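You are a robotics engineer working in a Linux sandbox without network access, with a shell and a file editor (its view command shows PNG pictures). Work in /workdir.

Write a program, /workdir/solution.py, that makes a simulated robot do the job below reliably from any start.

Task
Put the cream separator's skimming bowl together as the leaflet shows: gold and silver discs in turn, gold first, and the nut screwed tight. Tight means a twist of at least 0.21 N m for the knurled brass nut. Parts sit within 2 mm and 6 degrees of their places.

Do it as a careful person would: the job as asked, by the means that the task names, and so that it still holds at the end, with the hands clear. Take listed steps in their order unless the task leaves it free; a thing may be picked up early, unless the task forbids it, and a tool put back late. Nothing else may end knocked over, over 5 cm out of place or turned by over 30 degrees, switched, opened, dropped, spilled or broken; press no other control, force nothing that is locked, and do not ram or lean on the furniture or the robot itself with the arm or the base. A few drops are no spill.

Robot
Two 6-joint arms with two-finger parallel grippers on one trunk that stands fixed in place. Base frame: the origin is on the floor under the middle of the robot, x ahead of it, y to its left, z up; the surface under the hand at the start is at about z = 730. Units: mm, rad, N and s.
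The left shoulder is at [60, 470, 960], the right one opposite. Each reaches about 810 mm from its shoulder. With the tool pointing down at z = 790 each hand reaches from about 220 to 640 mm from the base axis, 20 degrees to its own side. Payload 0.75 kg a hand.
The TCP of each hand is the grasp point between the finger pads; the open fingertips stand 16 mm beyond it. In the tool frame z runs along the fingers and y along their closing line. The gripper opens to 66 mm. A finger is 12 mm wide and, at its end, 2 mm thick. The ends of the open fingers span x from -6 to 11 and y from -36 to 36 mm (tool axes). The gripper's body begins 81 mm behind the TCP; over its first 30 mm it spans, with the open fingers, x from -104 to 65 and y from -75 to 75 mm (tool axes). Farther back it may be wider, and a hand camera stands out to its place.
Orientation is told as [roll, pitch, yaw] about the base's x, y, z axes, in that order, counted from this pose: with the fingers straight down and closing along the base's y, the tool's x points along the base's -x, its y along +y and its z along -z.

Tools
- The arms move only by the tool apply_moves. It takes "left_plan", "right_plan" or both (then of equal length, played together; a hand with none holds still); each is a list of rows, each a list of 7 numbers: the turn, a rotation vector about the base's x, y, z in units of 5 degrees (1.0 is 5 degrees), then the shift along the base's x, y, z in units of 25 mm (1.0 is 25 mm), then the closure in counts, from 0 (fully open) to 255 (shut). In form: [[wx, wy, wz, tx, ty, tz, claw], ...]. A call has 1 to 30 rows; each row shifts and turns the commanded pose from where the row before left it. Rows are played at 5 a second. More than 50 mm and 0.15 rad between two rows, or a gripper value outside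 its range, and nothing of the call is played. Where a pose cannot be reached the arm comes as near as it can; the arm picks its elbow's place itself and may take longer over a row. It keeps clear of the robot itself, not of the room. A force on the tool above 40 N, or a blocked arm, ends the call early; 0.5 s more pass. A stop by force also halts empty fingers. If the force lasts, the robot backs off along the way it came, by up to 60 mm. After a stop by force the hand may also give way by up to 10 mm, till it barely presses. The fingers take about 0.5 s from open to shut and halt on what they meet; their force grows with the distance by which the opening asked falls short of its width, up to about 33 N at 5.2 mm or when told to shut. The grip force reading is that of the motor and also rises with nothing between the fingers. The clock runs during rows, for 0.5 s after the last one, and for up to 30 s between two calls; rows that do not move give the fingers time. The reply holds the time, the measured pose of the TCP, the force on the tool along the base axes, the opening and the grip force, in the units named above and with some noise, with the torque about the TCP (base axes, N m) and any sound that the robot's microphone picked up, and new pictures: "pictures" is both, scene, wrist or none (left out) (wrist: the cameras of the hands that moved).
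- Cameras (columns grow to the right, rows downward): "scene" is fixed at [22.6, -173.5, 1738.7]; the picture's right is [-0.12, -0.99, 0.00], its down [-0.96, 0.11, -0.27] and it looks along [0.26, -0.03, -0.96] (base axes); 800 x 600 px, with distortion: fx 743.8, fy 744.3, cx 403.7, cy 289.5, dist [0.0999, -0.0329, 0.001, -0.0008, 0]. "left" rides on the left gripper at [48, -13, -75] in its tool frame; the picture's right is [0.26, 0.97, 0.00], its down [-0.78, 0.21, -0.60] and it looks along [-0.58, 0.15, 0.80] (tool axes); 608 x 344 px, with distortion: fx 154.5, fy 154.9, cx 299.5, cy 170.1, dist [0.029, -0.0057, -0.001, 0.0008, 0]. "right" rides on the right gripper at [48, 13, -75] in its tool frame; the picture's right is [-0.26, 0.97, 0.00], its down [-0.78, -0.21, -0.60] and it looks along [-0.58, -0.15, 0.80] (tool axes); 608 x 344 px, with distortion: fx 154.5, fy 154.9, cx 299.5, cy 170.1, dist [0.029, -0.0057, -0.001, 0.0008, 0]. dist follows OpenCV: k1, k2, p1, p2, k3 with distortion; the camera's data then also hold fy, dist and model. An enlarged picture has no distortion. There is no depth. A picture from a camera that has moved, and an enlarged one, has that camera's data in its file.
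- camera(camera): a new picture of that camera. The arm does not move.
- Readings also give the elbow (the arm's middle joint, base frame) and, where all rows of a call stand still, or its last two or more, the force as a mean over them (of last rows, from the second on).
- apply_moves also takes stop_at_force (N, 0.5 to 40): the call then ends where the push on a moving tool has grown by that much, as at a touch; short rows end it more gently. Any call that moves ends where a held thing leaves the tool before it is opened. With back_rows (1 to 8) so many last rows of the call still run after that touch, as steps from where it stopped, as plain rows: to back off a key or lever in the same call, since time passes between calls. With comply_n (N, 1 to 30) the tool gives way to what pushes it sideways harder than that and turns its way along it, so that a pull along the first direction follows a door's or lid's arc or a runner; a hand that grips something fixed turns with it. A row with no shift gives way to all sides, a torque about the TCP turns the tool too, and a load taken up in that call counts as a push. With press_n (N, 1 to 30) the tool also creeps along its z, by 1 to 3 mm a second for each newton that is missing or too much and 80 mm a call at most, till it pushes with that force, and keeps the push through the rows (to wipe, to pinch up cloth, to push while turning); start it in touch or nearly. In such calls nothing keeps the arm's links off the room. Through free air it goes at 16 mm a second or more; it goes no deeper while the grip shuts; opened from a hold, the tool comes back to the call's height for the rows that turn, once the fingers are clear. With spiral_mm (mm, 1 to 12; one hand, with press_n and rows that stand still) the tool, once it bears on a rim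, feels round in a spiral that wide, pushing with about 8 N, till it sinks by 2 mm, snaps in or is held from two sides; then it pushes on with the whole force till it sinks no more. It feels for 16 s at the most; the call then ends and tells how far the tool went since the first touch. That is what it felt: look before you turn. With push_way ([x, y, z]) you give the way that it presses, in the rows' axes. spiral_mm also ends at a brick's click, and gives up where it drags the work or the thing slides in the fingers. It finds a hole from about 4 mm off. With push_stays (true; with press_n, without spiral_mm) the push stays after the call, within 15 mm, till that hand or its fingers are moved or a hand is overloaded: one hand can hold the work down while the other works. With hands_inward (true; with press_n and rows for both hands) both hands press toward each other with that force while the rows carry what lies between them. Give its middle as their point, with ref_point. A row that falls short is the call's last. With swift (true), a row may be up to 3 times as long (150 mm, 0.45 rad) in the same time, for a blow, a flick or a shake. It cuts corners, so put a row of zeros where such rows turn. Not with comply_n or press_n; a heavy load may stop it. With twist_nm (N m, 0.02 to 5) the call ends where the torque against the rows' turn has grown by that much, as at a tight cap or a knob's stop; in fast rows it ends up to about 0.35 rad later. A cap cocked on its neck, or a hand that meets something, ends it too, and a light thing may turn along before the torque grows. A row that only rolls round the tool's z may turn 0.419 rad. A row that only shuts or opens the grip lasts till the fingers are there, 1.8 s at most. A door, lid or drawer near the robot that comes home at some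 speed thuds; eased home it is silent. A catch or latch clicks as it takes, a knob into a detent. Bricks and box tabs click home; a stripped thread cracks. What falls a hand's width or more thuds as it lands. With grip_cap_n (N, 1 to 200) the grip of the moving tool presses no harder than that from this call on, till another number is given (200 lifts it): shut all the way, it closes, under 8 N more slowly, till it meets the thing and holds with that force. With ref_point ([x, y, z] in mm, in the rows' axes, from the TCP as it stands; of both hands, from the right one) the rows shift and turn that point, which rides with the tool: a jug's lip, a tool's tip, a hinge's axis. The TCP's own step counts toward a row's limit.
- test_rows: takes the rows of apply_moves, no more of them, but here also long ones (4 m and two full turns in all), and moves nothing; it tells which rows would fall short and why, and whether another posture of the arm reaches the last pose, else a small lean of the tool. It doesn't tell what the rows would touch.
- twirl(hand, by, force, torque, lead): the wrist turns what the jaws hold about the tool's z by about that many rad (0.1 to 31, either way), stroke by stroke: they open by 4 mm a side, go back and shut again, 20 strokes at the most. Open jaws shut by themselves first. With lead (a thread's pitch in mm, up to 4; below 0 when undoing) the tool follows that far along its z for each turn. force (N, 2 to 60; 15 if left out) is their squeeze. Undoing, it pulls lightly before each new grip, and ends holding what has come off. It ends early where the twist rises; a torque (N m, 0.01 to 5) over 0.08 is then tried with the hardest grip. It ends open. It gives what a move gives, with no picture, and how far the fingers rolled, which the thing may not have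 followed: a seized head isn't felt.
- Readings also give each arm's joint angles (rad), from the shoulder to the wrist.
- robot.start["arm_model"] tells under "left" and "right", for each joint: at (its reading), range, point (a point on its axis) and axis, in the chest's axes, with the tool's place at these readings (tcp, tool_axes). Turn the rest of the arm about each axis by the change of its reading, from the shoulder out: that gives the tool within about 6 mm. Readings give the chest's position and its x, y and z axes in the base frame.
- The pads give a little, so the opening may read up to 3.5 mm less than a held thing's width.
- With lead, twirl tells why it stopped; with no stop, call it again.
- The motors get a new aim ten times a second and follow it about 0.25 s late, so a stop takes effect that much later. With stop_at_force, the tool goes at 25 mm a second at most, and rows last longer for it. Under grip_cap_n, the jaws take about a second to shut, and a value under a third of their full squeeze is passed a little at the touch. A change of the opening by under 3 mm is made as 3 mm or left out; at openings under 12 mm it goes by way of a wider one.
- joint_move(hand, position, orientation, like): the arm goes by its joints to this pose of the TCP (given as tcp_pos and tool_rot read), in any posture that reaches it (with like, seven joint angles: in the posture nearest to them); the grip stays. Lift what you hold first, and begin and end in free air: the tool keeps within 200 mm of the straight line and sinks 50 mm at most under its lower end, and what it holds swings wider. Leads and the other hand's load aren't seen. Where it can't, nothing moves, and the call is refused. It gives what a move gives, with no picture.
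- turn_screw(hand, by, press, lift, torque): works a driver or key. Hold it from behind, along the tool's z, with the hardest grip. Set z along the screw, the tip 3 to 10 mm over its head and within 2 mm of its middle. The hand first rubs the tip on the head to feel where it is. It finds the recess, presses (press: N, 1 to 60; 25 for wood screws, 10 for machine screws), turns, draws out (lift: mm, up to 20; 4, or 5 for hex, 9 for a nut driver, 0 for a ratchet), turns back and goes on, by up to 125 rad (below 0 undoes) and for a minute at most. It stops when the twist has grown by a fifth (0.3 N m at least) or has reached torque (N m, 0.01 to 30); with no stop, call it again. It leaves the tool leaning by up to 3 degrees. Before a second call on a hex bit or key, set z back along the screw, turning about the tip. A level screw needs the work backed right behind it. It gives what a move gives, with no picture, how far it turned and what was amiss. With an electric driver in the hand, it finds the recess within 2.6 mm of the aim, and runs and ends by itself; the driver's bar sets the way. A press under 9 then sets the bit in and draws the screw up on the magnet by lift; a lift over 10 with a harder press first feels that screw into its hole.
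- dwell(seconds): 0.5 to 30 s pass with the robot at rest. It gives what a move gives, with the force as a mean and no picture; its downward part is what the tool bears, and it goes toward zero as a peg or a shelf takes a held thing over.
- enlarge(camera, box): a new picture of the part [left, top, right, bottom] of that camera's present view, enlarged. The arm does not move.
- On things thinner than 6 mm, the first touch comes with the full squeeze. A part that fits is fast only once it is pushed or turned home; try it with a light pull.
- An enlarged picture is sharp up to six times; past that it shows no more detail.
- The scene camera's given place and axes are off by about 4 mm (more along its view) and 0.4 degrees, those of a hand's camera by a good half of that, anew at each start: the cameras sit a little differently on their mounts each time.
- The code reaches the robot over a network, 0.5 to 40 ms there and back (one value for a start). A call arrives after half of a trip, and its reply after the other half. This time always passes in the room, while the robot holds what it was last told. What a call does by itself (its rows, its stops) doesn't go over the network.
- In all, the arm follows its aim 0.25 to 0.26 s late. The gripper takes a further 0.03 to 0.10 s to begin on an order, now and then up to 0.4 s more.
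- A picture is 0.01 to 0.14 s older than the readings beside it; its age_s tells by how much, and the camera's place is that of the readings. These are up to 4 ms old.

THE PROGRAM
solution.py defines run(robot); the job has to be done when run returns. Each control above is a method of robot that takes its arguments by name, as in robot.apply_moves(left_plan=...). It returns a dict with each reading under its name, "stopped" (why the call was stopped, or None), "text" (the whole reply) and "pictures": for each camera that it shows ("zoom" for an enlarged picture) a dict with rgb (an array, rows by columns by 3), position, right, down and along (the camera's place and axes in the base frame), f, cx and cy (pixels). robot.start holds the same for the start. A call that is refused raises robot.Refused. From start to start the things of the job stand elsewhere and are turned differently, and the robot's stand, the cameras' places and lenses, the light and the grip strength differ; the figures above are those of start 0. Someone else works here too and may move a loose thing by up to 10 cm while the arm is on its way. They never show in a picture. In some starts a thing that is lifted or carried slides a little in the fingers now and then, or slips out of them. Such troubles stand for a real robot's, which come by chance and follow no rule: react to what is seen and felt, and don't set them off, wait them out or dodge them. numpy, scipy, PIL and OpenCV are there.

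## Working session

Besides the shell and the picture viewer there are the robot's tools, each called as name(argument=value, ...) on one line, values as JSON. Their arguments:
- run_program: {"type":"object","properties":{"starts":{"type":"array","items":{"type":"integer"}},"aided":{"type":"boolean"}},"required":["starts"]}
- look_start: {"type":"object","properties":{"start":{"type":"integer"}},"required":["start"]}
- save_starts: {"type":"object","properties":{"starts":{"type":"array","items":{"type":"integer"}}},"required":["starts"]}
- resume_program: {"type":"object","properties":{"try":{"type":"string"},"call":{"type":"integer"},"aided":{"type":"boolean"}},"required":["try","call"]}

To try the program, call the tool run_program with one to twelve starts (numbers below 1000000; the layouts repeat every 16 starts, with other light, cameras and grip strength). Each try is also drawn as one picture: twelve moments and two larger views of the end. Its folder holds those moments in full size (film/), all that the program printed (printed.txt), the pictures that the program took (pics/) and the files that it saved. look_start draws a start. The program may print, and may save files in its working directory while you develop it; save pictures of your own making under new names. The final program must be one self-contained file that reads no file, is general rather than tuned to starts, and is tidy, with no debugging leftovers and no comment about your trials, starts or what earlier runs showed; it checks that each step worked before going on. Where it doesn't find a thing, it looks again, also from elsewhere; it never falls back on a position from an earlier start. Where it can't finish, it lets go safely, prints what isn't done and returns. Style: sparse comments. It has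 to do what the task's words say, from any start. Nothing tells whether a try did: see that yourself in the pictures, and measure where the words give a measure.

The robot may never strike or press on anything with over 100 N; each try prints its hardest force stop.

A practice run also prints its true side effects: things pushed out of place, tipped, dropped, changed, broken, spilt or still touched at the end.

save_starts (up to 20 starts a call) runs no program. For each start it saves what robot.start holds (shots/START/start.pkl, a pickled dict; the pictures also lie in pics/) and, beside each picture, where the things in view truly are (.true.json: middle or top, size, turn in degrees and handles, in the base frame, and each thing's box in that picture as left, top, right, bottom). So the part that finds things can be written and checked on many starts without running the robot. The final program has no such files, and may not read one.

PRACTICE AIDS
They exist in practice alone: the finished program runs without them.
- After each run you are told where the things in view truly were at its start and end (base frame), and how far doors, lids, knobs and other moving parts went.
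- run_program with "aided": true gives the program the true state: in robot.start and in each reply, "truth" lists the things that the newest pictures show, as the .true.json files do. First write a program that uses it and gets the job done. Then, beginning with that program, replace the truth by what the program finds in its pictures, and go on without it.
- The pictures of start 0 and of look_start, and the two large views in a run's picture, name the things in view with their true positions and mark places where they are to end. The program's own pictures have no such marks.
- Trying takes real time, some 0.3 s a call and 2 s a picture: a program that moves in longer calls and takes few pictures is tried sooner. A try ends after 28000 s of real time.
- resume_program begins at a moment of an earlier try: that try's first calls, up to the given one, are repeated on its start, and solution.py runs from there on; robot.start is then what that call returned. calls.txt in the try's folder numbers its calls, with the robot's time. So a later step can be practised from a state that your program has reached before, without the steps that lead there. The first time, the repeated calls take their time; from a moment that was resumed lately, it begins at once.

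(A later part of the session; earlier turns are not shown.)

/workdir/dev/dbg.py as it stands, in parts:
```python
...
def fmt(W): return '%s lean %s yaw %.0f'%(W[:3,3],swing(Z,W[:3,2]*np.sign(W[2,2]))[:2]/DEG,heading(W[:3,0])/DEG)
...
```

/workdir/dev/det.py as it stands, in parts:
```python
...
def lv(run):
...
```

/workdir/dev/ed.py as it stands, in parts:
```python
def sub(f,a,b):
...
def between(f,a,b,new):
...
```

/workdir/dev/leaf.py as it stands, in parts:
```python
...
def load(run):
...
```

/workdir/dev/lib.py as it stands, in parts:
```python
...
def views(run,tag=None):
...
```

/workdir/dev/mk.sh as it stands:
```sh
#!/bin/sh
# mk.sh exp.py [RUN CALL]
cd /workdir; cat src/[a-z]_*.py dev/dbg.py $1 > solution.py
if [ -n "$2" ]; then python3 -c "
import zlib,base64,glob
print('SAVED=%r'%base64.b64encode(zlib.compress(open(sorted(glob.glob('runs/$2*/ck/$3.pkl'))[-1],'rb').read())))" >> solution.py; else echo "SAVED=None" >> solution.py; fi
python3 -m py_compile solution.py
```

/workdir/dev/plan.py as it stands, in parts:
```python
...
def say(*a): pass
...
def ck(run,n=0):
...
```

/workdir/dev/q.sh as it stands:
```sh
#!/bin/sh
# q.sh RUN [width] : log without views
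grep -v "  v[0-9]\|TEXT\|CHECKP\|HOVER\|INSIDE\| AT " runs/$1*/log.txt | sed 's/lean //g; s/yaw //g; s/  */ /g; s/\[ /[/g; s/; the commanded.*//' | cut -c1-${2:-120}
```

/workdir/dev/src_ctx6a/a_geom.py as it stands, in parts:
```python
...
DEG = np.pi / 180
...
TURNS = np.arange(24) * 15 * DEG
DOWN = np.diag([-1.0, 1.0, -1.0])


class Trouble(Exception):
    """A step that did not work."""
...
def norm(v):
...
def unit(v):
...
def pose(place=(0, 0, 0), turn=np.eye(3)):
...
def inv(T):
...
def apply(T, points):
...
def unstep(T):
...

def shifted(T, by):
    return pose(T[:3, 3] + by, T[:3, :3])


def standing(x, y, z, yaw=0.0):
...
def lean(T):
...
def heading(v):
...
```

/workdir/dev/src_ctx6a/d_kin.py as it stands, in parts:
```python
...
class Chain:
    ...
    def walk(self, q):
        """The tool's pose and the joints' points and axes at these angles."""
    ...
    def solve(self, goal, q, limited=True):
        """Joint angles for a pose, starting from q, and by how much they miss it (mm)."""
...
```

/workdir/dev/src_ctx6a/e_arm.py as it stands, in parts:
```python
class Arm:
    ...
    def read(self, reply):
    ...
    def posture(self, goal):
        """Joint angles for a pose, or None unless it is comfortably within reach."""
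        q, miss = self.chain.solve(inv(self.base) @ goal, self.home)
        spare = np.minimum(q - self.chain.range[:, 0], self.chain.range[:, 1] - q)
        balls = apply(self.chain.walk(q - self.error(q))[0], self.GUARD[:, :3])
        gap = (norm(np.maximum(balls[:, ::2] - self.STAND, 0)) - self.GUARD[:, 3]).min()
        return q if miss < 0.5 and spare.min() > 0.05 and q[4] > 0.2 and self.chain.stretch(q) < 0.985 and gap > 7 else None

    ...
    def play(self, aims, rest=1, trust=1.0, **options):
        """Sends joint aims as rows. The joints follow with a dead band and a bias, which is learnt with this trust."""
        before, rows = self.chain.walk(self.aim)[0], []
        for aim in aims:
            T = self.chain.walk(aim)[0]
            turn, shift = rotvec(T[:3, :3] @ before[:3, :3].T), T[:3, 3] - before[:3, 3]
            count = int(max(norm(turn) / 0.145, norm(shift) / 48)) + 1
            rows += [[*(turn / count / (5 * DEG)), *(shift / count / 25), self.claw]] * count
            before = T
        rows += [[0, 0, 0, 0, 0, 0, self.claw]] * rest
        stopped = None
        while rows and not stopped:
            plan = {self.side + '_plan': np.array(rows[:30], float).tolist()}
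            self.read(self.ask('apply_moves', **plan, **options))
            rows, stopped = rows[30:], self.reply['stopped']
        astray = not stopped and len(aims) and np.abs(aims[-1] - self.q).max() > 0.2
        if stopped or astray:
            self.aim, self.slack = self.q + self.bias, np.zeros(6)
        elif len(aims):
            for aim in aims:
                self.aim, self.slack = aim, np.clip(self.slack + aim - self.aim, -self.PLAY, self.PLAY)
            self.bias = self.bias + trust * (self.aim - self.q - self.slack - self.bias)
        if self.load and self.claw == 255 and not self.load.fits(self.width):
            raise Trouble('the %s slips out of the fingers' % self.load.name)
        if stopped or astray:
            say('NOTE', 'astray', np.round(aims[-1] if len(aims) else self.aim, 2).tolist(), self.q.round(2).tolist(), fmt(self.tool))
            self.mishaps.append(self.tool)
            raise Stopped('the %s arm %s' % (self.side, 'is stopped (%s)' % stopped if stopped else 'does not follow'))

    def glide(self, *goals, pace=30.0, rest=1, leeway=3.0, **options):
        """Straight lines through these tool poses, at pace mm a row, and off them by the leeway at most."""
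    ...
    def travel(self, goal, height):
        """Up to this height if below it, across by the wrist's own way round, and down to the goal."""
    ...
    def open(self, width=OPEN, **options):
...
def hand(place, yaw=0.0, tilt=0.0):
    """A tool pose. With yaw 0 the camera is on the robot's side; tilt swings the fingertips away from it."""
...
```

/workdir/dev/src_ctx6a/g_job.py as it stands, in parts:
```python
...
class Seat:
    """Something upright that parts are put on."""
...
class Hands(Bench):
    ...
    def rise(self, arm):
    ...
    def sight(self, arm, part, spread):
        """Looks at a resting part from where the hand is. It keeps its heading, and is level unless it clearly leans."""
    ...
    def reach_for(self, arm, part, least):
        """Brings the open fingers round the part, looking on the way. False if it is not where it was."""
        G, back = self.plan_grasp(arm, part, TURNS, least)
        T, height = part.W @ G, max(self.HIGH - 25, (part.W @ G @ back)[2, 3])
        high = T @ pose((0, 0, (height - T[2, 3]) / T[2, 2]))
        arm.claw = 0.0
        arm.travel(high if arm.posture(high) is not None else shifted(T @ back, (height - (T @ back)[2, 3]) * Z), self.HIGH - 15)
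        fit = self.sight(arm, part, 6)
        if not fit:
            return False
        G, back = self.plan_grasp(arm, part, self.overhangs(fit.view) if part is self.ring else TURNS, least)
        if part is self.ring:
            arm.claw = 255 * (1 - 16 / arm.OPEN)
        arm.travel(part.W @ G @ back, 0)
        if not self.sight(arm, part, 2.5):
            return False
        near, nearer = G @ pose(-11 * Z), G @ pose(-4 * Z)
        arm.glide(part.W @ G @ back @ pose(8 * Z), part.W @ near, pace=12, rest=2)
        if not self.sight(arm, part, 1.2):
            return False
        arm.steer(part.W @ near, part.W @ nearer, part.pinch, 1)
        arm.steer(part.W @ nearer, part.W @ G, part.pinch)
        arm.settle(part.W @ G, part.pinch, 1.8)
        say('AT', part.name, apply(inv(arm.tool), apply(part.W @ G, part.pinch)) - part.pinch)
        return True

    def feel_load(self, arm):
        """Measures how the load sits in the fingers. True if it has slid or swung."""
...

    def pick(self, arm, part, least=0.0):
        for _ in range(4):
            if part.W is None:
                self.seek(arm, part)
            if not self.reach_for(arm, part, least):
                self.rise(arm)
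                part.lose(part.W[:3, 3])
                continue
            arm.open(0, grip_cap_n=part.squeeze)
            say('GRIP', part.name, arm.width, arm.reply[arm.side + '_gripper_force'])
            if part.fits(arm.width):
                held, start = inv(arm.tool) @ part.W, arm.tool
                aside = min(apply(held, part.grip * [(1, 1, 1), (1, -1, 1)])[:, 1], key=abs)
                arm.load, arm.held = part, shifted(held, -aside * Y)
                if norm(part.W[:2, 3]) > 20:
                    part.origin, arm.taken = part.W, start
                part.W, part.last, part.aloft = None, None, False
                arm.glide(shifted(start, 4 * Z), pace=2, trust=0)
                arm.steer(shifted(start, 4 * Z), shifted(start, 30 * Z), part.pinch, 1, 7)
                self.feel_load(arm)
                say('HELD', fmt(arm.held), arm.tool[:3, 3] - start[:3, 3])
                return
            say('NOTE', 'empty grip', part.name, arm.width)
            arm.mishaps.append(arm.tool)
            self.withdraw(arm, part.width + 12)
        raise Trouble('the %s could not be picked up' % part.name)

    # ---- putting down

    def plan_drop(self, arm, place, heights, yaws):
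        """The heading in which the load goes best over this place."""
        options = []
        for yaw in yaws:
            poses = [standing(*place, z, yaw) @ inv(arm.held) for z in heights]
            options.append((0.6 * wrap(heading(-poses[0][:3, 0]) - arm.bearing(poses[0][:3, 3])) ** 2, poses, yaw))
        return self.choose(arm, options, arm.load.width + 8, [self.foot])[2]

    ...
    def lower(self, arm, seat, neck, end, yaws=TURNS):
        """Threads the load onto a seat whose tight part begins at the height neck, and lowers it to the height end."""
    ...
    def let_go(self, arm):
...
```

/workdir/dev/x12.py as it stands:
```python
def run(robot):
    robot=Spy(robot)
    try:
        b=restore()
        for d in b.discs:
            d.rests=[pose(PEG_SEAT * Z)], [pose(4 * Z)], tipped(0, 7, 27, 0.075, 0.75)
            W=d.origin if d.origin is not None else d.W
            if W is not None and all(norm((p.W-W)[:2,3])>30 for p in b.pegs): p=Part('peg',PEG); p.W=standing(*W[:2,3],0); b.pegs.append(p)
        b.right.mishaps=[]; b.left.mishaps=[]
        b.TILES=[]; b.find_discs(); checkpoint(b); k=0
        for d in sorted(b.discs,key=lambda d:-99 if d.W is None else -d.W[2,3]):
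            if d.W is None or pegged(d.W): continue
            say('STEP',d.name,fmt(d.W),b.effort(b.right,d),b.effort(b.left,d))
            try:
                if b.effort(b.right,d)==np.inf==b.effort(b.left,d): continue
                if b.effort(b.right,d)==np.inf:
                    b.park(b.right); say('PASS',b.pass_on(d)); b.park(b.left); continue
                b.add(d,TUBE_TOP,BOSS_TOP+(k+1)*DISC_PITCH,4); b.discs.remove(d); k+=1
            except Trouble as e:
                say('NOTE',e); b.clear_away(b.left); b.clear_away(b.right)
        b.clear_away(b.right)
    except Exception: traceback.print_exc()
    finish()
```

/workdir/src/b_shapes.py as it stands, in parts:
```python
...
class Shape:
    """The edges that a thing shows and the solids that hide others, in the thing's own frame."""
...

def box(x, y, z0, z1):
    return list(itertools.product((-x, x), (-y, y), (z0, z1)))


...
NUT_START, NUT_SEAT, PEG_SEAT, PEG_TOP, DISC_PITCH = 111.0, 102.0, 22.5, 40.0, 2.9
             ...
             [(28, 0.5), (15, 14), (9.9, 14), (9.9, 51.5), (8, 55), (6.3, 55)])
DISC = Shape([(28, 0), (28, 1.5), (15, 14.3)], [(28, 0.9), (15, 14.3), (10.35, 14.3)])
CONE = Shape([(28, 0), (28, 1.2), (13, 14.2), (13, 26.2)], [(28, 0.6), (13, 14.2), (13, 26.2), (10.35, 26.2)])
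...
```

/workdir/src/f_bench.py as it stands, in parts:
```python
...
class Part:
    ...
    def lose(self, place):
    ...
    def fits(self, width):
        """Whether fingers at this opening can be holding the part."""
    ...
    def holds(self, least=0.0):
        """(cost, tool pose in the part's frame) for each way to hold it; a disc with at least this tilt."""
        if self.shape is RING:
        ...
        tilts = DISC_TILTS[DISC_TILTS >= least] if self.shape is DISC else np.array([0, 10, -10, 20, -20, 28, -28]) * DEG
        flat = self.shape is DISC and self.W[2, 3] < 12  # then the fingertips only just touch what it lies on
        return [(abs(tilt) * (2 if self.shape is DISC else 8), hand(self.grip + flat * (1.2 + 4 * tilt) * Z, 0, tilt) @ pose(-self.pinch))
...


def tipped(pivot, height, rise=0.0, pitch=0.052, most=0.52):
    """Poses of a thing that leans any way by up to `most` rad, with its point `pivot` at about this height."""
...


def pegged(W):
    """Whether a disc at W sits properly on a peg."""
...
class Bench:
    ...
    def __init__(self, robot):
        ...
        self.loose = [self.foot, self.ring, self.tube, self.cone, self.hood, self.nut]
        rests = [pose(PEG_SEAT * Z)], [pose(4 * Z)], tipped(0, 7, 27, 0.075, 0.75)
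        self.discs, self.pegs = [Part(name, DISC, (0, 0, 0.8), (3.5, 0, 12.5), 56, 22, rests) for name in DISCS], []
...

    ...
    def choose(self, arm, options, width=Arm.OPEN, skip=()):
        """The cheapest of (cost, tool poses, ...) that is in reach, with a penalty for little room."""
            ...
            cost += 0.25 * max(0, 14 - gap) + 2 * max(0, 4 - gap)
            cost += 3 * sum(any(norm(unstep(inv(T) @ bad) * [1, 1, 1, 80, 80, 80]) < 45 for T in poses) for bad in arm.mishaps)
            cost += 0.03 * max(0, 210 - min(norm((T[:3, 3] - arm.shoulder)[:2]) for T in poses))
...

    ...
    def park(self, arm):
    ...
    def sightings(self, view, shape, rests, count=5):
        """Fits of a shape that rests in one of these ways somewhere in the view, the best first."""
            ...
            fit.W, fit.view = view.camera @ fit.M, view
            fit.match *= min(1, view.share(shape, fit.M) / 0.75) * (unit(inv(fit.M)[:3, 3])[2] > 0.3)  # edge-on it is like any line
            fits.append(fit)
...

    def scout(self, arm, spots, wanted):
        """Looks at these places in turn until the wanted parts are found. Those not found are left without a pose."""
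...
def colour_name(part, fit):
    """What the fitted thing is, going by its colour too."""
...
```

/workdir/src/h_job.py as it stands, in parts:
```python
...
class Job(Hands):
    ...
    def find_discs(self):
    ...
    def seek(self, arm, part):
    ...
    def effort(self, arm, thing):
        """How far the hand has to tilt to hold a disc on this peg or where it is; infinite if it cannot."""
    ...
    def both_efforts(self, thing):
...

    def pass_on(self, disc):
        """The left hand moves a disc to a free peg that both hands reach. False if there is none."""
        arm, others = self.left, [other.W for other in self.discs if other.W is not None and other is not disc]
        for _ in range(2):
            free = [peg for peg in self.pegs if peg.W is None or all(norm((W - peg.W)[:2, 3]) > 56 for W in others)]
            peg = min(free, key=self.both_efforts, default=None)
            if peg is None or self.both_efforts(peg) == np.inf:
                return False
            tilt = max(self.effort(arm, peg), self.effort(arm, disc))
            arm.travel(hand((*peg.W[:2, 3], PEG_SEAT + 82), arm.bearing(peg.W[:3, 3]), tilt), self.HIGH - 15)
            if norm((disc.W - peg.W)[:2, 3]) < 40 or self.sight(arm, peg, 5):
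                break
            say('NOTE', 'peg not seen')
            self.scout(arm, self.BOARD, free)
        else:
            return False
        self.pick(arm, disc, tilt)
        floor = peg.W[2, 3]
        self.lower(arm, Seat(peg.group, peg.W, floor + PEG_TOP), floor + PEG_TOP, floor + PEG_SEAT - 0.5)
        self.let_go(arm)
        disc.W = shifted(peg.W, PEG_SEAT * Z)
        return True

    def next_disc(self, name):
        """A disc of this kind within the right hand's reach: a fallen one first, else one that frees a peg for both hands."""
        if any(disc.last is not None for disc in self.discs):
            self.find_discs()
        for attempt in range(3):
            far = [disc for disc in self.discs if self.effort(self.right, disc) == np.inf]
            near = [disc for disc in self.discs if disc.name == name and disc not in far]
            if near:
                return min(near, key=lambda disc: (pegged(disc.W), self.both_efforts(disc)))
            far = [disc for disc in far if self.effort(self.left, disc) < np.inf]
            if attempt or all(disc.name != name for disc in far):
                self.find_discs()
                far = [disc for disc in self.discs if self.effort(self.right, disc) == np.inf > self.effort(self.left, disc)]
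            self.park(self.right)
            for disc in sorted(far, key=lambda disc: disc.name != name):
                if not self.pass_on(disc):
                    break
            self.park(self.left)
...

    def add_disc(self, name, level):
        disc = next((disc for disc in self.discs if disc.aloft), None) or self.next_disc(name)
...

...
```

View /workdir/dev/m0.png

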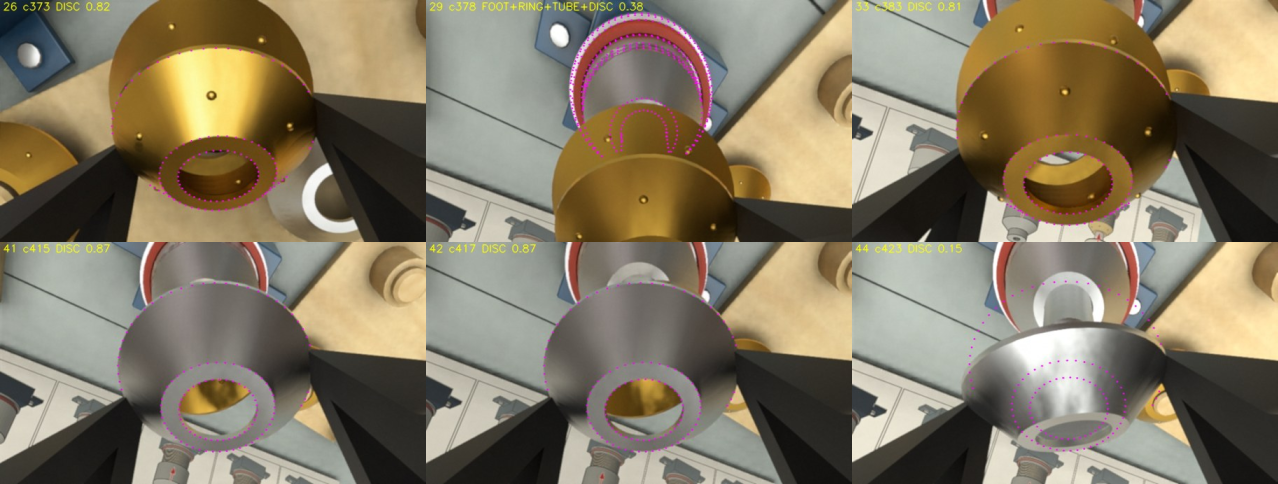

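```bash
cd /workdir; cat > /tmp/e6.py <<'EOF'
import sys; sys.path.insert(0,'dev')
from ed import *
sub('e_arm.py',"np.abs(aims[-1] - self.q).max() > 0.2","apart(before, self.chain.walk(self.q)[0], 200) > 60")
sub('e_arm.py',"q[4] > 0.2 and","q[4] > 0.3 and")
sub('f_bench.py',"norm(unstep(inv(T) @ bad) * [1, 1, 1, 80, 80, 80]) < 45","apart(T, bad, 80) < 45")
sub('a_geom.py',"def shifted(",'''def apart(A, B, lever):
    """How far two poses are apart; a turn counts with this lever."""
    return norm(unstep(inv(A) @ B) * np.repeat([1, lever], 3))


def shifted(''')
EOF
python3 /tmp/e6.py; cat > dev/q4.py <<'EOF'
from plan import *
for side in ('left','right'):
    Q=np.array([d['q'] for r in glob.glob('/workdir/runs/042*')+glob.glob('/workdir/runs/030*') for d in pickle.load(open(r+'/views.pkl','rb'))[0] if d['side']==side])
    print(side,Q.min(0),Q.max(0),np.sort(Q[:,4])[[0,5,20,50]])
b=ck('042_start35',2); print(b.right.chain.range.T, b.right.shoulder,b.left.shoulder)
for run in ('042_start35','042_start37','042_start42'):
  b=ck(run,2); R,L=b.right,b.left; mid=(R.shoulder+L.shoulder)/2
  for dx,z in ((260,230),(320,230),(320,170),(380,230),(320,300)):
   for tg,tt in ((90,90),):
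    P=np.array([mid[0]+dx,mid[1],z]); o=[]
    for a,yaw,rolls in ((R,90,(0,90,-90)),(L,-90,(0,90,-90))):
      for r in rolls:
        T=hand(P,yaw*DEG,90*DEG)@standing(0,0,0,r*DEG); q,m=a.chain.solve(inv(a.base)@T,a.home); o.append('%s%d:%s%s'%(a.side[0],r,np.round(q[3:],1),'' if m<1 else 'X'))
    if run[-1]=='5': print(dx,z,*o)
EOF
cd dev; python3 q4.py
```

```text
left [ 0.53 -0.34  0.49 -0.88  0.16 -1.1 ] [1.3  1.13 2.2  0.73 1.54 1.26] [0.16 0.2  0.24 0.36]
right [-0.62 -0.74  0.43 -0.96  0.24 -2.41] [1.27 1.16 2.69 0.49 1.85 3.06] [0.24 0.28 0.33 0.39]
[[-3.05 -1.82  0.46 -3.05 -1.83 -3.05]
 [ 3.05  1.22  3.11  3.05  2.2   3.05]] [-336.89 -314.66  229.79] [-347.21  628.84  230.09]
260 230 r0:[ 2.3  1.1 -2.7] r90:[ 2.3  1.1 -1.1] r-90:[2.3 1.1 2. ] l0:[ 2.2  1.1 -2.6] l90:[2.3 1.1 2.1] l-90:[ 2.2  1.1 -1.1]
320 230 r0:[ 2.1  1.1 -2.5] r90:[ 2.1  1.1 -1. ] r-90:[2.1 1.1 2.2] l0:[ 2.1  1.1 -2.5] l90:[2.1 1.1 2.2] l-90:[ 2.1  1.1 -0.9]
320 170 r0:[ 2.2  1.2 -2.7] r90:[ 2.2  1.2 -1.1] r-90:[2.2 1.2 2.1] l0:[ 2.2  1.2 -2.6] l90:[2.2 1.2 2.1] l-90:[ 2.2  1.2 -1.1]
380 230 r0:[ 2.   1.1 -2.4] r90:[ 2.   1.1 -0.8] r-90:[2.  1.1 2.3] l0:[ 2.   1.1 -2.4] l90:[2.  1.1 2.4] l-90:[ 2.   1.1 -0.8]
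320 300 r0:[ 2.   1.  -2.4] r90:[ 2.   1.  -0.8] r-90:[2.  1.  2.4] l0:[ 2.   1.  -2.3] l90:[2.  1.  2.4] l-90:[ 2.   1.  -0.8]
```

```bash
cd /workdir; sed -n '/^def swing/,/^def heading/p' src/a_geom.py; cat > /tmp/e7.py <<'EOF'
import sys; sys.path.insert(0,'dev')
from ed import *
sub('e_arm.py',"q[4] > 0.3 and","q[4] > 0.2 and")
sub('a_geom.py',"DOWN = np.diag([-1.0, 1.0, -1.0])\n","DOWN = np.diag([-1.0, 1.0, -1.0])\n")
sub('b_shapes.py',"def box(x, y, z0, z1):",'''class Dish(Shape):
    """A thin cone, which shows other rims from below."""

    def __init__(self, profile, rims, inner_rims):
        super().__init__(profile, rims)
        self.inside = Shape(rims=inner_rims)

    def edges(self, eye):
        return super().edges(eye) if eye[2] > 0 else self.inside.edges(eye)

    def hides(self, points, eye, grow):
        return super().hides(points, eye, grow) & (eye[2] > 0 or grow > 0)


def box(x, y, z0, z1):''')
sub('b_shapes.py',"DISC = Shape([(28, 0), (28, 1.5), (15, 14.3)], [(28, 0.9), (15, 14.3), (10.35, 14.3)])",
 "DISC = Dish([(28, 0), (28, 1.5), (15, 14.3)], [(28, 0.9), (15, 14.3), (10.35, 14.3)], [(28, 0), (14.3, 13), (10.35, 13)])")
sub('f_bench.py',"rests = [pose(PEG_SEAT * Z)], [pose(4 * Z)], tipped(0, 7, 27, 0.075, 0.75)",
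 "flipped = [T @ pose(14.3 * Z, DOWN) for T in tipped(0, 4, 14, 0.075, 0.3)]\n        rests = [pose(PEG_SEAT * Z)], [pose(4 * Z)], flipped, tipped(0, 7, 27, 0.075, 0.75)")
between('f_bench.py',"        flat = self.shape is DISC and","def tipped(",'''        if self.W[2, 2] < 0:
            return [(8 * tilt, pose(self.grip, DOWN) @ hand((0, 0, 0), 0, tilt) @ pose(-self.pinch)) for tilt in tilts]
        flat = self.shape is DISC and self.W[2, 3] < 12  # then the fingertips only just touch what it lies on
        return [(abs(tilt) * (2 if self.shape is DISC else 8), hand(self.grip + flat * (1.2 + 4 * tilt) * Z, 0, tilt) @ pose(-self.pinch))
                for tilt in tilts]


''')
sub('f_bench.py',"(unit(inv(fit.M)[:3, 3])[2] > 0.3)","(abs(unit(inv(fit.M)[:3, 3])[2]) > 0.3)")
sub('g_job.py','''        arm.travel(part.W @ G @ back, 0)
        if not self.sight(arm, part, 2.5):''','''        return self.close_in(arm, part, G, back)

    def close_in(self, arm, part, G, back):
        """The last stretch to the tool's pose G on the part."""
        arm.travel(part.W @ G @ back, 0)
        if not self.sight(arm, part, 2.5):''')
between('g_job.py',"    def pick(self, arm, part","                if norm(part.W[:2, 3]) > 20:",'''    def grasp(self, arm, part):
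        """Shuts the fingers on the part. False if they miss it."""
        arm.open(0, grip_cap_n=part.squeeze)
        say('GRIP', part.name, arm.width, arm.reply[arm.side + '_gripper_force'])
        if part.fits(arm.width):
            held = inv(arm.tool) @ part.W
            aside = min(apply(held, part.grip * [(1, 1, 1), (1, -1, 1)])[:, 1], key=abs)
            arm.load, arm.held = part, shifted(held, -aside * Y)
        return arm.load is part

    def pick(self, arm, part, least=0.0):
        for _ in range(4):
            if part.W is None:
                self.seek(arm, part)
            if not self.reach_for(arm, part, least):
                self.rise(arm)
                part.lose(part.W[:3, 3])
                continue
            if self.grasp(arm, part):
                start = arm.tool
''')
sub('g_job.py',"    # ---- putting down\n",'''    def turn_over(self, giver, taker, disc, tilt):
        """One hand holds an upside-down disc out sideways, and the other takes it from its top side."""
        self.pick(giver, disc)
        place = *((giver.shoulder + taker.shoulder)[:2] / 2 + (300, 0)), 290
        W = hand(place, heading(giver.shoulder - taker.shoulder), 90 * DEG) @ pose(turn=DOWN)
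        turns = [standing(0, 0, 0, turn) for turn in (90 * DEG, -90 * DEG)]
        _, (goal,), turn = self.choose(giver, [(0, [W @ turn @ inv(giver.held)], turn) for turn in turns])
        giver.travel(goal, place[2])
        self.feel_load(giver)
        disc.W, G = giver.tool @ giver.held @ inv(turn), hand(disc.grip, 0, tilt) @ pose(-disc.pinch)
        try:
            taker.open()
            taker.travel(disc.W @ G @ pose(-100 * Z), place[2])
            if not (self.sight(taker, disc, 8) and self.close_in(taker, disc, G, pose(-40 * Z)) and self.grasp(taker, disc)):
                raise Trouble('the %s cannot be handed over' % disc.name)
        finally:
            arm = giver if taker.load else taker
            arm.load = disc.W = None
            arm.open()
            arm.glide(arm.tool @ pose(-80 * Z), pace=10, leeway=20)
            self.park(arm)
        self.feel_load(taker)
        say('HELD', fmt(taker.held))

    # ---- putting down
''')
between('h_job.py','    def pass_on(self','    def add_disc','''    def pass_on(self, disc):
        """Moves a disc, the right way up, to a free peg that both hands reach. False if there is none."""
        flipped, others = disc.W[2, 2] < 0, [other.W for other in self.discs if other.W is not None and other is not disc]
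        arm, other = (self.right, self.left) if flipped and self.effort(self.right, disc) == np.inf else (self.left, self.right)
        self.park(other)
        for _ in range(2):
            free = [peg for peg in self.pegs if peg.W is None or all(norm((W - peg.W)[:2, 3]) > 56 for W in others)]
            peg = min(free, key=self.both_efforts, default=None)
            if peg is None or self.both_efforts(peg) == np.inf:
                return False
            tilt, bearing = max(self.effort(arm, peg), 0 if flipped else self.effort(arm, disc)), arm.bearing(peg.W[:3, 3])
            arm.travel(hand((*peg.W[:2, 3], PEG_SEAT + 82), bearing, tilt), self.HIGH - 15)
            if norm((disc.W - peg.W)[:2, 3]) < 40 or self.sight(arm, peg, 5):
                break
            say('NOTE', 'peg not seen')
            self.scout(arm, self.BOARD, free)
        else:
            return False
        floor, W = peg.W[2, 3], standing(*peg.W[:2, 3], peg.W[2, 3] + PEG_SEAT, bearing)
        if flipped:
            self.park(arm)
            self.turn_over(other, arm, disc, tilt)
            disc.origin, arm.taken = W, W @ inv(arm.held)
        else:
            self.pick(arm, disc, tilt)
        self.lower(arm, Seat(peg.group, peg.W, floor + PEG_TOP), floor + PEG_TOP, floor + PEG_SEAT - 0.5)
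        self.let_go(arm)
        disc.W = W
        if arm is self.right:
            self.park(arm)
        return True

    def ready(self, disc):
        """Whether the right hand can put the disc on the stack from where it is."""
        return self.effort(self.right, disc) < np.inf and disc.W[2, 2] > 0

    def awkward_discs(self):
        return [disc for disc in self.discs
                if not self.ready(disc) and min(self.effort(self.left, disc), self.effort(self.right, disc)) < np.inf]

    def next_disc(self, name):
        """A disc of this kind for the right hand: a fallen one first, else one that frees a peg for both hands."""
        if any(disc.last is not None for disc in self.discs):
            self.find_discs()
        for attempt in range(3):
            near = [disc for disc in self.discs if disc.name == name and self.ready(disc)]
            if near:
                return min(near, key=lambda disc: (pegged(disc.W), self.both_efforts(disc)))
            if attempt or all(disc.name != name for disc in self.awkward_discs()):
                self.find_discs()
            for disc in sorted(self.awkward_discs(), key=lambda disc: disc.name != name):
                if not self.pass_on(disc):
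                    break
            self.park(self.left)
        raise Trouble('no %s is within reach' % name)

''')
EOF
python3 /tmp/e7.py; cat > dev/det2.py <<'EOF'
from det import *
b=ck('042_start35',2); b.corner=np.array([111,-142,0.]); vs=lv('042_start35')
R=[pose(PEG_SEAT * Z)], [pose(4 * Z)], [T @ pose(14.3 * Z, DOWN) for T in tipped(0, 4, 14, 0.075, 0.3)], tipped(0, 7, 27, 0.075, 0.75)
def show(v,i):
    o=[]
    for k,r in enumerate(R):
        for f in b.sightings(v,DISC,r,12):
            if f.match>0.5 and (k or not pegged(f.W)): o.append('%s%s l%.0f %.2f %s;'%('PFUT'[k],f.W[:3,3].round().astype(int),lean(f.W)/DEG,f.match,colour_name(b.discs[0],f)[0]))
    print(i,*o)
for i in (134,137,139): show(vs[i],i)
b.corner=np.array([113,-204,0.]); vs=lv('045')
for i in (0,1): show(vs[i],i)
b.corner=np.array([111,-142,0.]); show(lv('044_start3')[-1],'s3')
EOF
cd dev; python3 det2.py | sed 's/  */ /g; s/\[ /[/g'
```

```text
def swing(a, b):
    """The smallest rotation vector that turns direction a into b."""
    axis = np.cross(a, b)
    return unit(axis) * np.arctan2(norm(axis), a @ b)


def lean(T):
    return np.arccos(np.clip(T[2, 2], -1, 1))


def heading(v):
134 U[70 85 18] l179 0.72 s;
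137 U[69 86 18] l178 0.74 s;
139 F[-86 4 3] l0 0.64 s; U[70 82 18] l178 0.78 s; T[-87 4 5] l1 0.55 s;
0 F[-80 146 6] l0 0.76 s; T[-53 104 23] l32 0.90 g; T[-143 108 25] l34 0.84 s; T[16 166 26] l39 0.70 s; T[-82 152 12] l7 0.68 s; T[64 256 10] l4 0.59 g;
1 F[-81 148 7] l0 0.72 s; T[-53 104 23] l32 0.77 g; T[16 166 26] l39 0.75 s; T[31 85 24] l34 0.74 g; T[-82 150 11] l3 0.74 s; T[61 259 10] l4 0.60 g; T[-144 108 26] l38 0.56 s;
s3 F[10 89 4] l0 0.82 g; U[-29 64 17] l179 0.67 g; U[-73 96 19] l175 0.61 s; T[7 87 8] l3 0.72 g; T[-134 154 23] l34 0.70 g; T[-53 165 21] l31 0.67 s;
```

```bash
cd /workdir; python3 - <<'EOF'
s=open('dev/x12.py').read()
s=s.replace("d.rests=[pose(PEG_SEAT * Z)], [pose(4 * Z)], tipped","d.rests=[pose(PEG_SEAT * Z)], [pose(4 * Z)], [T @ pose(14.3 * Z, DOWN) for T in tipped(0, 4, 14, 0.075, 0.3)], tipped")
s=s.replace("if b.effort(b.right,d)==np.inf:\n                    b.park(b.right); say","if not b.ready(d):\n                    say")
open('dev/x12.py','w').write(s)
EOF
dev/mk.sh dev/x12.py 044_start3 257
```

```text
(no output)
```

resume_program(try="044_start3", call=257)

```text
start 3: the program ran to its end; ended at 907 s after 250 calls; force stops 0; side effects: none; picture: runs/047_start3/film.png
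truly, at the start (base frame, mm): bowl foot with spindle middle [404.0, -425.0, 779.0], turned -156.0 degrees; red sealing ring middle [362.0, -268.0, 744.0], turned -114.0 degrees; feed tube middle [558.0, -488.0, 757.0], turned -34.0 degrees; gold cone disc middle [354.0, 83.0, 760.0], turned -88.0 degrees; silver cone disc middle [271.0, -8.0, 760.0], turned -88.0 degrees; gold cone disc middle [264.0, 166.0, 760.0], turned -88.0 degrees; silver cone disc middle [441.0, 87.0, 760.0], turned -88.0 degrees; gold cone disc middle [358.0, -4.0, 760.0], turned -88.0 degrees; silver cone disc middle [351.0, 170.0, 760.0], turned -88.0 degrees; gold cone disc middle [445.0, 0.0, 760.0], turned -88.0 degrees; silver cone disc middle [268.0, 79.0, 760.0], turned -88.0 degrees; gold cone disc middle [438.0, 173.0, 760.0], turned -88.0 degrees; white top cone middle [320.0, -156.0, 743.0], turned 132.0 degrees; bowl hood middle [244.0, -302.0, 763.0], turned -99.0 degrees; knurled brass nut middle [469.0, -558.0, 737.0], turned -174.0 degrees; pegged draining board middle [354.0, 83.0, 750.0], turned -88.0 degrees
truly, at the end (base frame, mm): bowl foot with spindle middle [405.0, -160.0, 793.0], turned -90.0 degrees; red sealing ring middle [405.0, -160.0, 763.0], turned -134.0 degrees; feed tube middle [405.0, -160.0, 796.0], turned 11.0 degrees; gold cone disc middle [358.0, -5.0, 760.0], turned -88.0 degrees; silver cone disc middle [272.0, -9.0, 760.0], turned -23.0 degrees; gold cone disc middle [405.0, -161.0, 779.0], turned -175.0 degrees; silver cone disc middle [405.0, -161.0, 782.0], turned -116.0 degrees; gold cone disc middle [405.0, -160.0, 788.0], turned -159.0 degrees; silver cone disc middle [405.0, -160.0, 785.0], turned -175.0 degrees; gold cone disc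 middle [444.0, -2.0, 760.0], turned -88.0 degrees; silver cone disc middle [267.0, 78.0, 760.0], turned -88.0 degrees; gold cone disc middle [437.0, 172.0, 760.0], turned -88.0 degrees; white top cone middle [320.0, -156.0, 743.0], turned 132.0 degrees; bowl hood middle [244.0, -302.0, 763.0], turned -99.0 degrees; knurled brass nut middle [469.0, -558.0, 737.0], turned -174.0 degrees; short end board middle [405.0, 395.0, 769.0], turned -90.0 degrees
```

```bash
cd /workdir; dev/q.sh 047 150
```

```text
 261 482 SCOUT left 2 gold [31 334 23 0] 0.83; gold [-135 154 25 35] 0.83; gold [39 160 23 0] 0.82; silv [37 246 25 36] 0.81; gold [10 93 4 0] 0.81; s
 262 499 STEP gold disc [-134.6 153.9 25.4] [-21.6 -27.4] 5 0.00 inf
 271 515 GRIP gold disc 54.80 19.20
 274 518 HELD [4.1 -0.3 14.3] [0.2 31.8] 180 [-0.7 -1.9 22.4]
 284 532 NOTE held up gold disc 6.42 [2.6 -2.5 80.4] [-1.1 0.4] 57 [-1.8, 0.1, 9.0]
 286 535 NOTE moved in the fingers [2.3 -0.2 12.5] [-3.2 23.8] 178
 298 550 END 2.98 gold disc [-0.7 -1.8 48.9] [-0.1 0.1] 46 [-0.4, -1.1, 2.2]
 302 554 SEATED gold disc 41.90 0.69 [-1.1 -1. 42.1] [0.5 -0.9] -0
 302 554 STEP silver disc [36.6 245.8 24.7] [-23.5 -26.8] 7 0.00 0.00
 315 572 GRIP silver disc 55.10 19.70
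 318 575 HELD [5.3 -0.2 14.2] [1.1 36.1] -179 [0.3 -4.2 14.2]
 328 592 NOTE held up silver disc 4.48 [0.3 -0.7 78.5] [-0.2 -0.5] 59 [0.7, 1.6, 4.8]
 330 594 NOTE moved in the fingers [5.3 -0.3 14. ] [1.3 30.9] -179
 342 608 END 2.37 silver disc [-1.4 -5.1 51.2] [-3.2 0.8] 56 [1.4, 3.4, 4.3]
 346 612 SEATED silver disc 44.80 0.70 [0.5 -1.3 45.2] [0.3 -0.3] -0
 346 612 STEP silver disc [-53.5 162. 23.9] [-24.6 -21.6] 5 0.00 0.00
 356 626 GRIP silver disc 54.00 18.90
 359 629 HELD [4.7 -0.3 10.8] [-0.7 9.7] 180 [-0.2 -2.1 21.7]
 370 646 END 1.38 silver disc [-0.6 -1.2 53.1] [0.4 -0. ] 45 [-0.1, 0.2, 1.8]
 374 649 SEATED silver disc 47.70 0.71 [-0.8 -0.8 48.8] [0.2 -0.6] -0
 374 649 STEP gold disc [-30.1 69.8 19.9] [-1. 2.9] -180 0.00 0.00
 383 673 SCOUT right 1 gold [-30 65 18 179] 0.64;
 392 701 GRIP gold disc 53.60 19.10
 395 704 HELD [4.2 0. 12. ] [0.3 8.9] 0 [-1. -1.2 20.2]
 409 730 GRIP gold disc 53.60 19.30
 414 743 HELD [3.9 -0. 13.3] [0.4 0.3] 180
 424 757 END 1.64 gold disc [-48.7 156.2 22.6] [0.1 -0.6] -76 [-1.5, 2.4, 3.5]
 427 761 PASS True
 428 766 STEP silver disc [-73.9 102.9 18.9] [-1.8 -0.8] -180 0.00 0.00
 441 792 GRIP silver disc 54.80 19.10
 444 795 HELD [3.1 0.4 12.5] [-0.4 -0.5] 0 [-1.3 -2.6 23.4]
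 457 829 GRIP silver disc 54.80 19.60
 462 841 HELD [3. 0.1 13.7] [0.4 0.7] -180
 472 856 END 2.35 silver disc [-135.4 152.6 23.5] [-0.1 -0.4] -60 [0.9, -0.7, 1.9]
 475 860 PASS True
 476 865 STEP gold disc [10.1 92.6 4.1] [0. 0.1] 0 0.00 0.00
 485 878 GRIP gold disc 54.80 19.50
 488 881 HELD [3.3 -0.2 16.2] [-0. 0.] 180 [-3.3 -3.5 21. ]
 499 896 END 0.23 gold disc [-1.4 -0.8 54.8] [0.1 0.1] 45 [-0.3, 0.5, 2.2]
 503 900 SEATED gold disc 50.60 0.77 [-1.1 -0.4 51.5] [0.3 -0.7] -0
```

```bash
cd /workdir && ls && wc -l src/*.py && cat dev/mk.sh && cat dev/x6.py && cat dev/s.sh && ls runs | tail -20
```

```text
__pycache__
dev
pics
runs
shots
solution.py
src
start0
  113 src/a_geom.py
  134 src/b_shapes.py
  188 src/c_view.py
   63 src/d_kin.py
  236 src/e_arm.py
  261 src/f_bench.py
  315 src/g_job.py
  323 src/h_job.py
   15 src/i_run.py
 1648 total
#!/bin/sh
# mk.sh exp.py [RUN CALL]
cd /workdir; cat src/[a-z]_*.py dev/dbg.py $1 > solution.py
if [ -n "$2" ]; then python3 -c "
import zlib,base64,glob
print('SAVED=%r'%base64.b64encode(zlib.compress(open(sorted(glob.glob('runs/$2*/ck/$3.pkl'))[-1],'rb').read())))" >> solution.py; else echo "SAVED=None" >> solution.py; fi
python3 -m py_compile solution.py


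_run=run
_persist=Job.persist
def persist(self,action):
    _persist(self,action); checkpoint(self)
Job.persist=persist
_steps=Job.steps
Job.steps=lambda self:_steps(self)[:STOP]
def run(robot):
    try: _run(Spy(robot))
    except Exception: traceback.print_exc(); say('TROUBLE crash')
    finish()
STOP=99
#!/bin/sh
# s.sh RUN : events only
for d in /workdir/runs/$1*; do echo "== ${d##*/} $(tail -1 $d/log.txt | cut -c1-10)"; tail -4 $d/printed.txt | grep -v "The bowl is" | cut -c1-200; awk '/SCOUT/{n++; if(n>2)print substr($0,1,110); next} /TROUBLE|STOP|TEXT|NOTE/{if($0!~/twirl/)print} /END/{if($4>4)print} /SEATED/{s=$0; if (match(s,/[0-9.]+ 0\.[0-9]+ \[/)){split(substr(s,RSTART,RLENGTH),a," "); if(a[2]<0.6) print}}' $d/log.txt | sed 's/lean //; s/yaw //; s/  */ /g; s/\[ /[/g' | cut -c1-${2:-130} | head -${3:-14}; done
037_start30
038_start16
039_start29
040_start29
041_start29
042_start32
042_start35
042_start36
042_start37
042_start38
042_start39
042_start42
042_start46
043_start39
044_start13
044_start3
044_start5
045_start13
046_start13
047_start3
```

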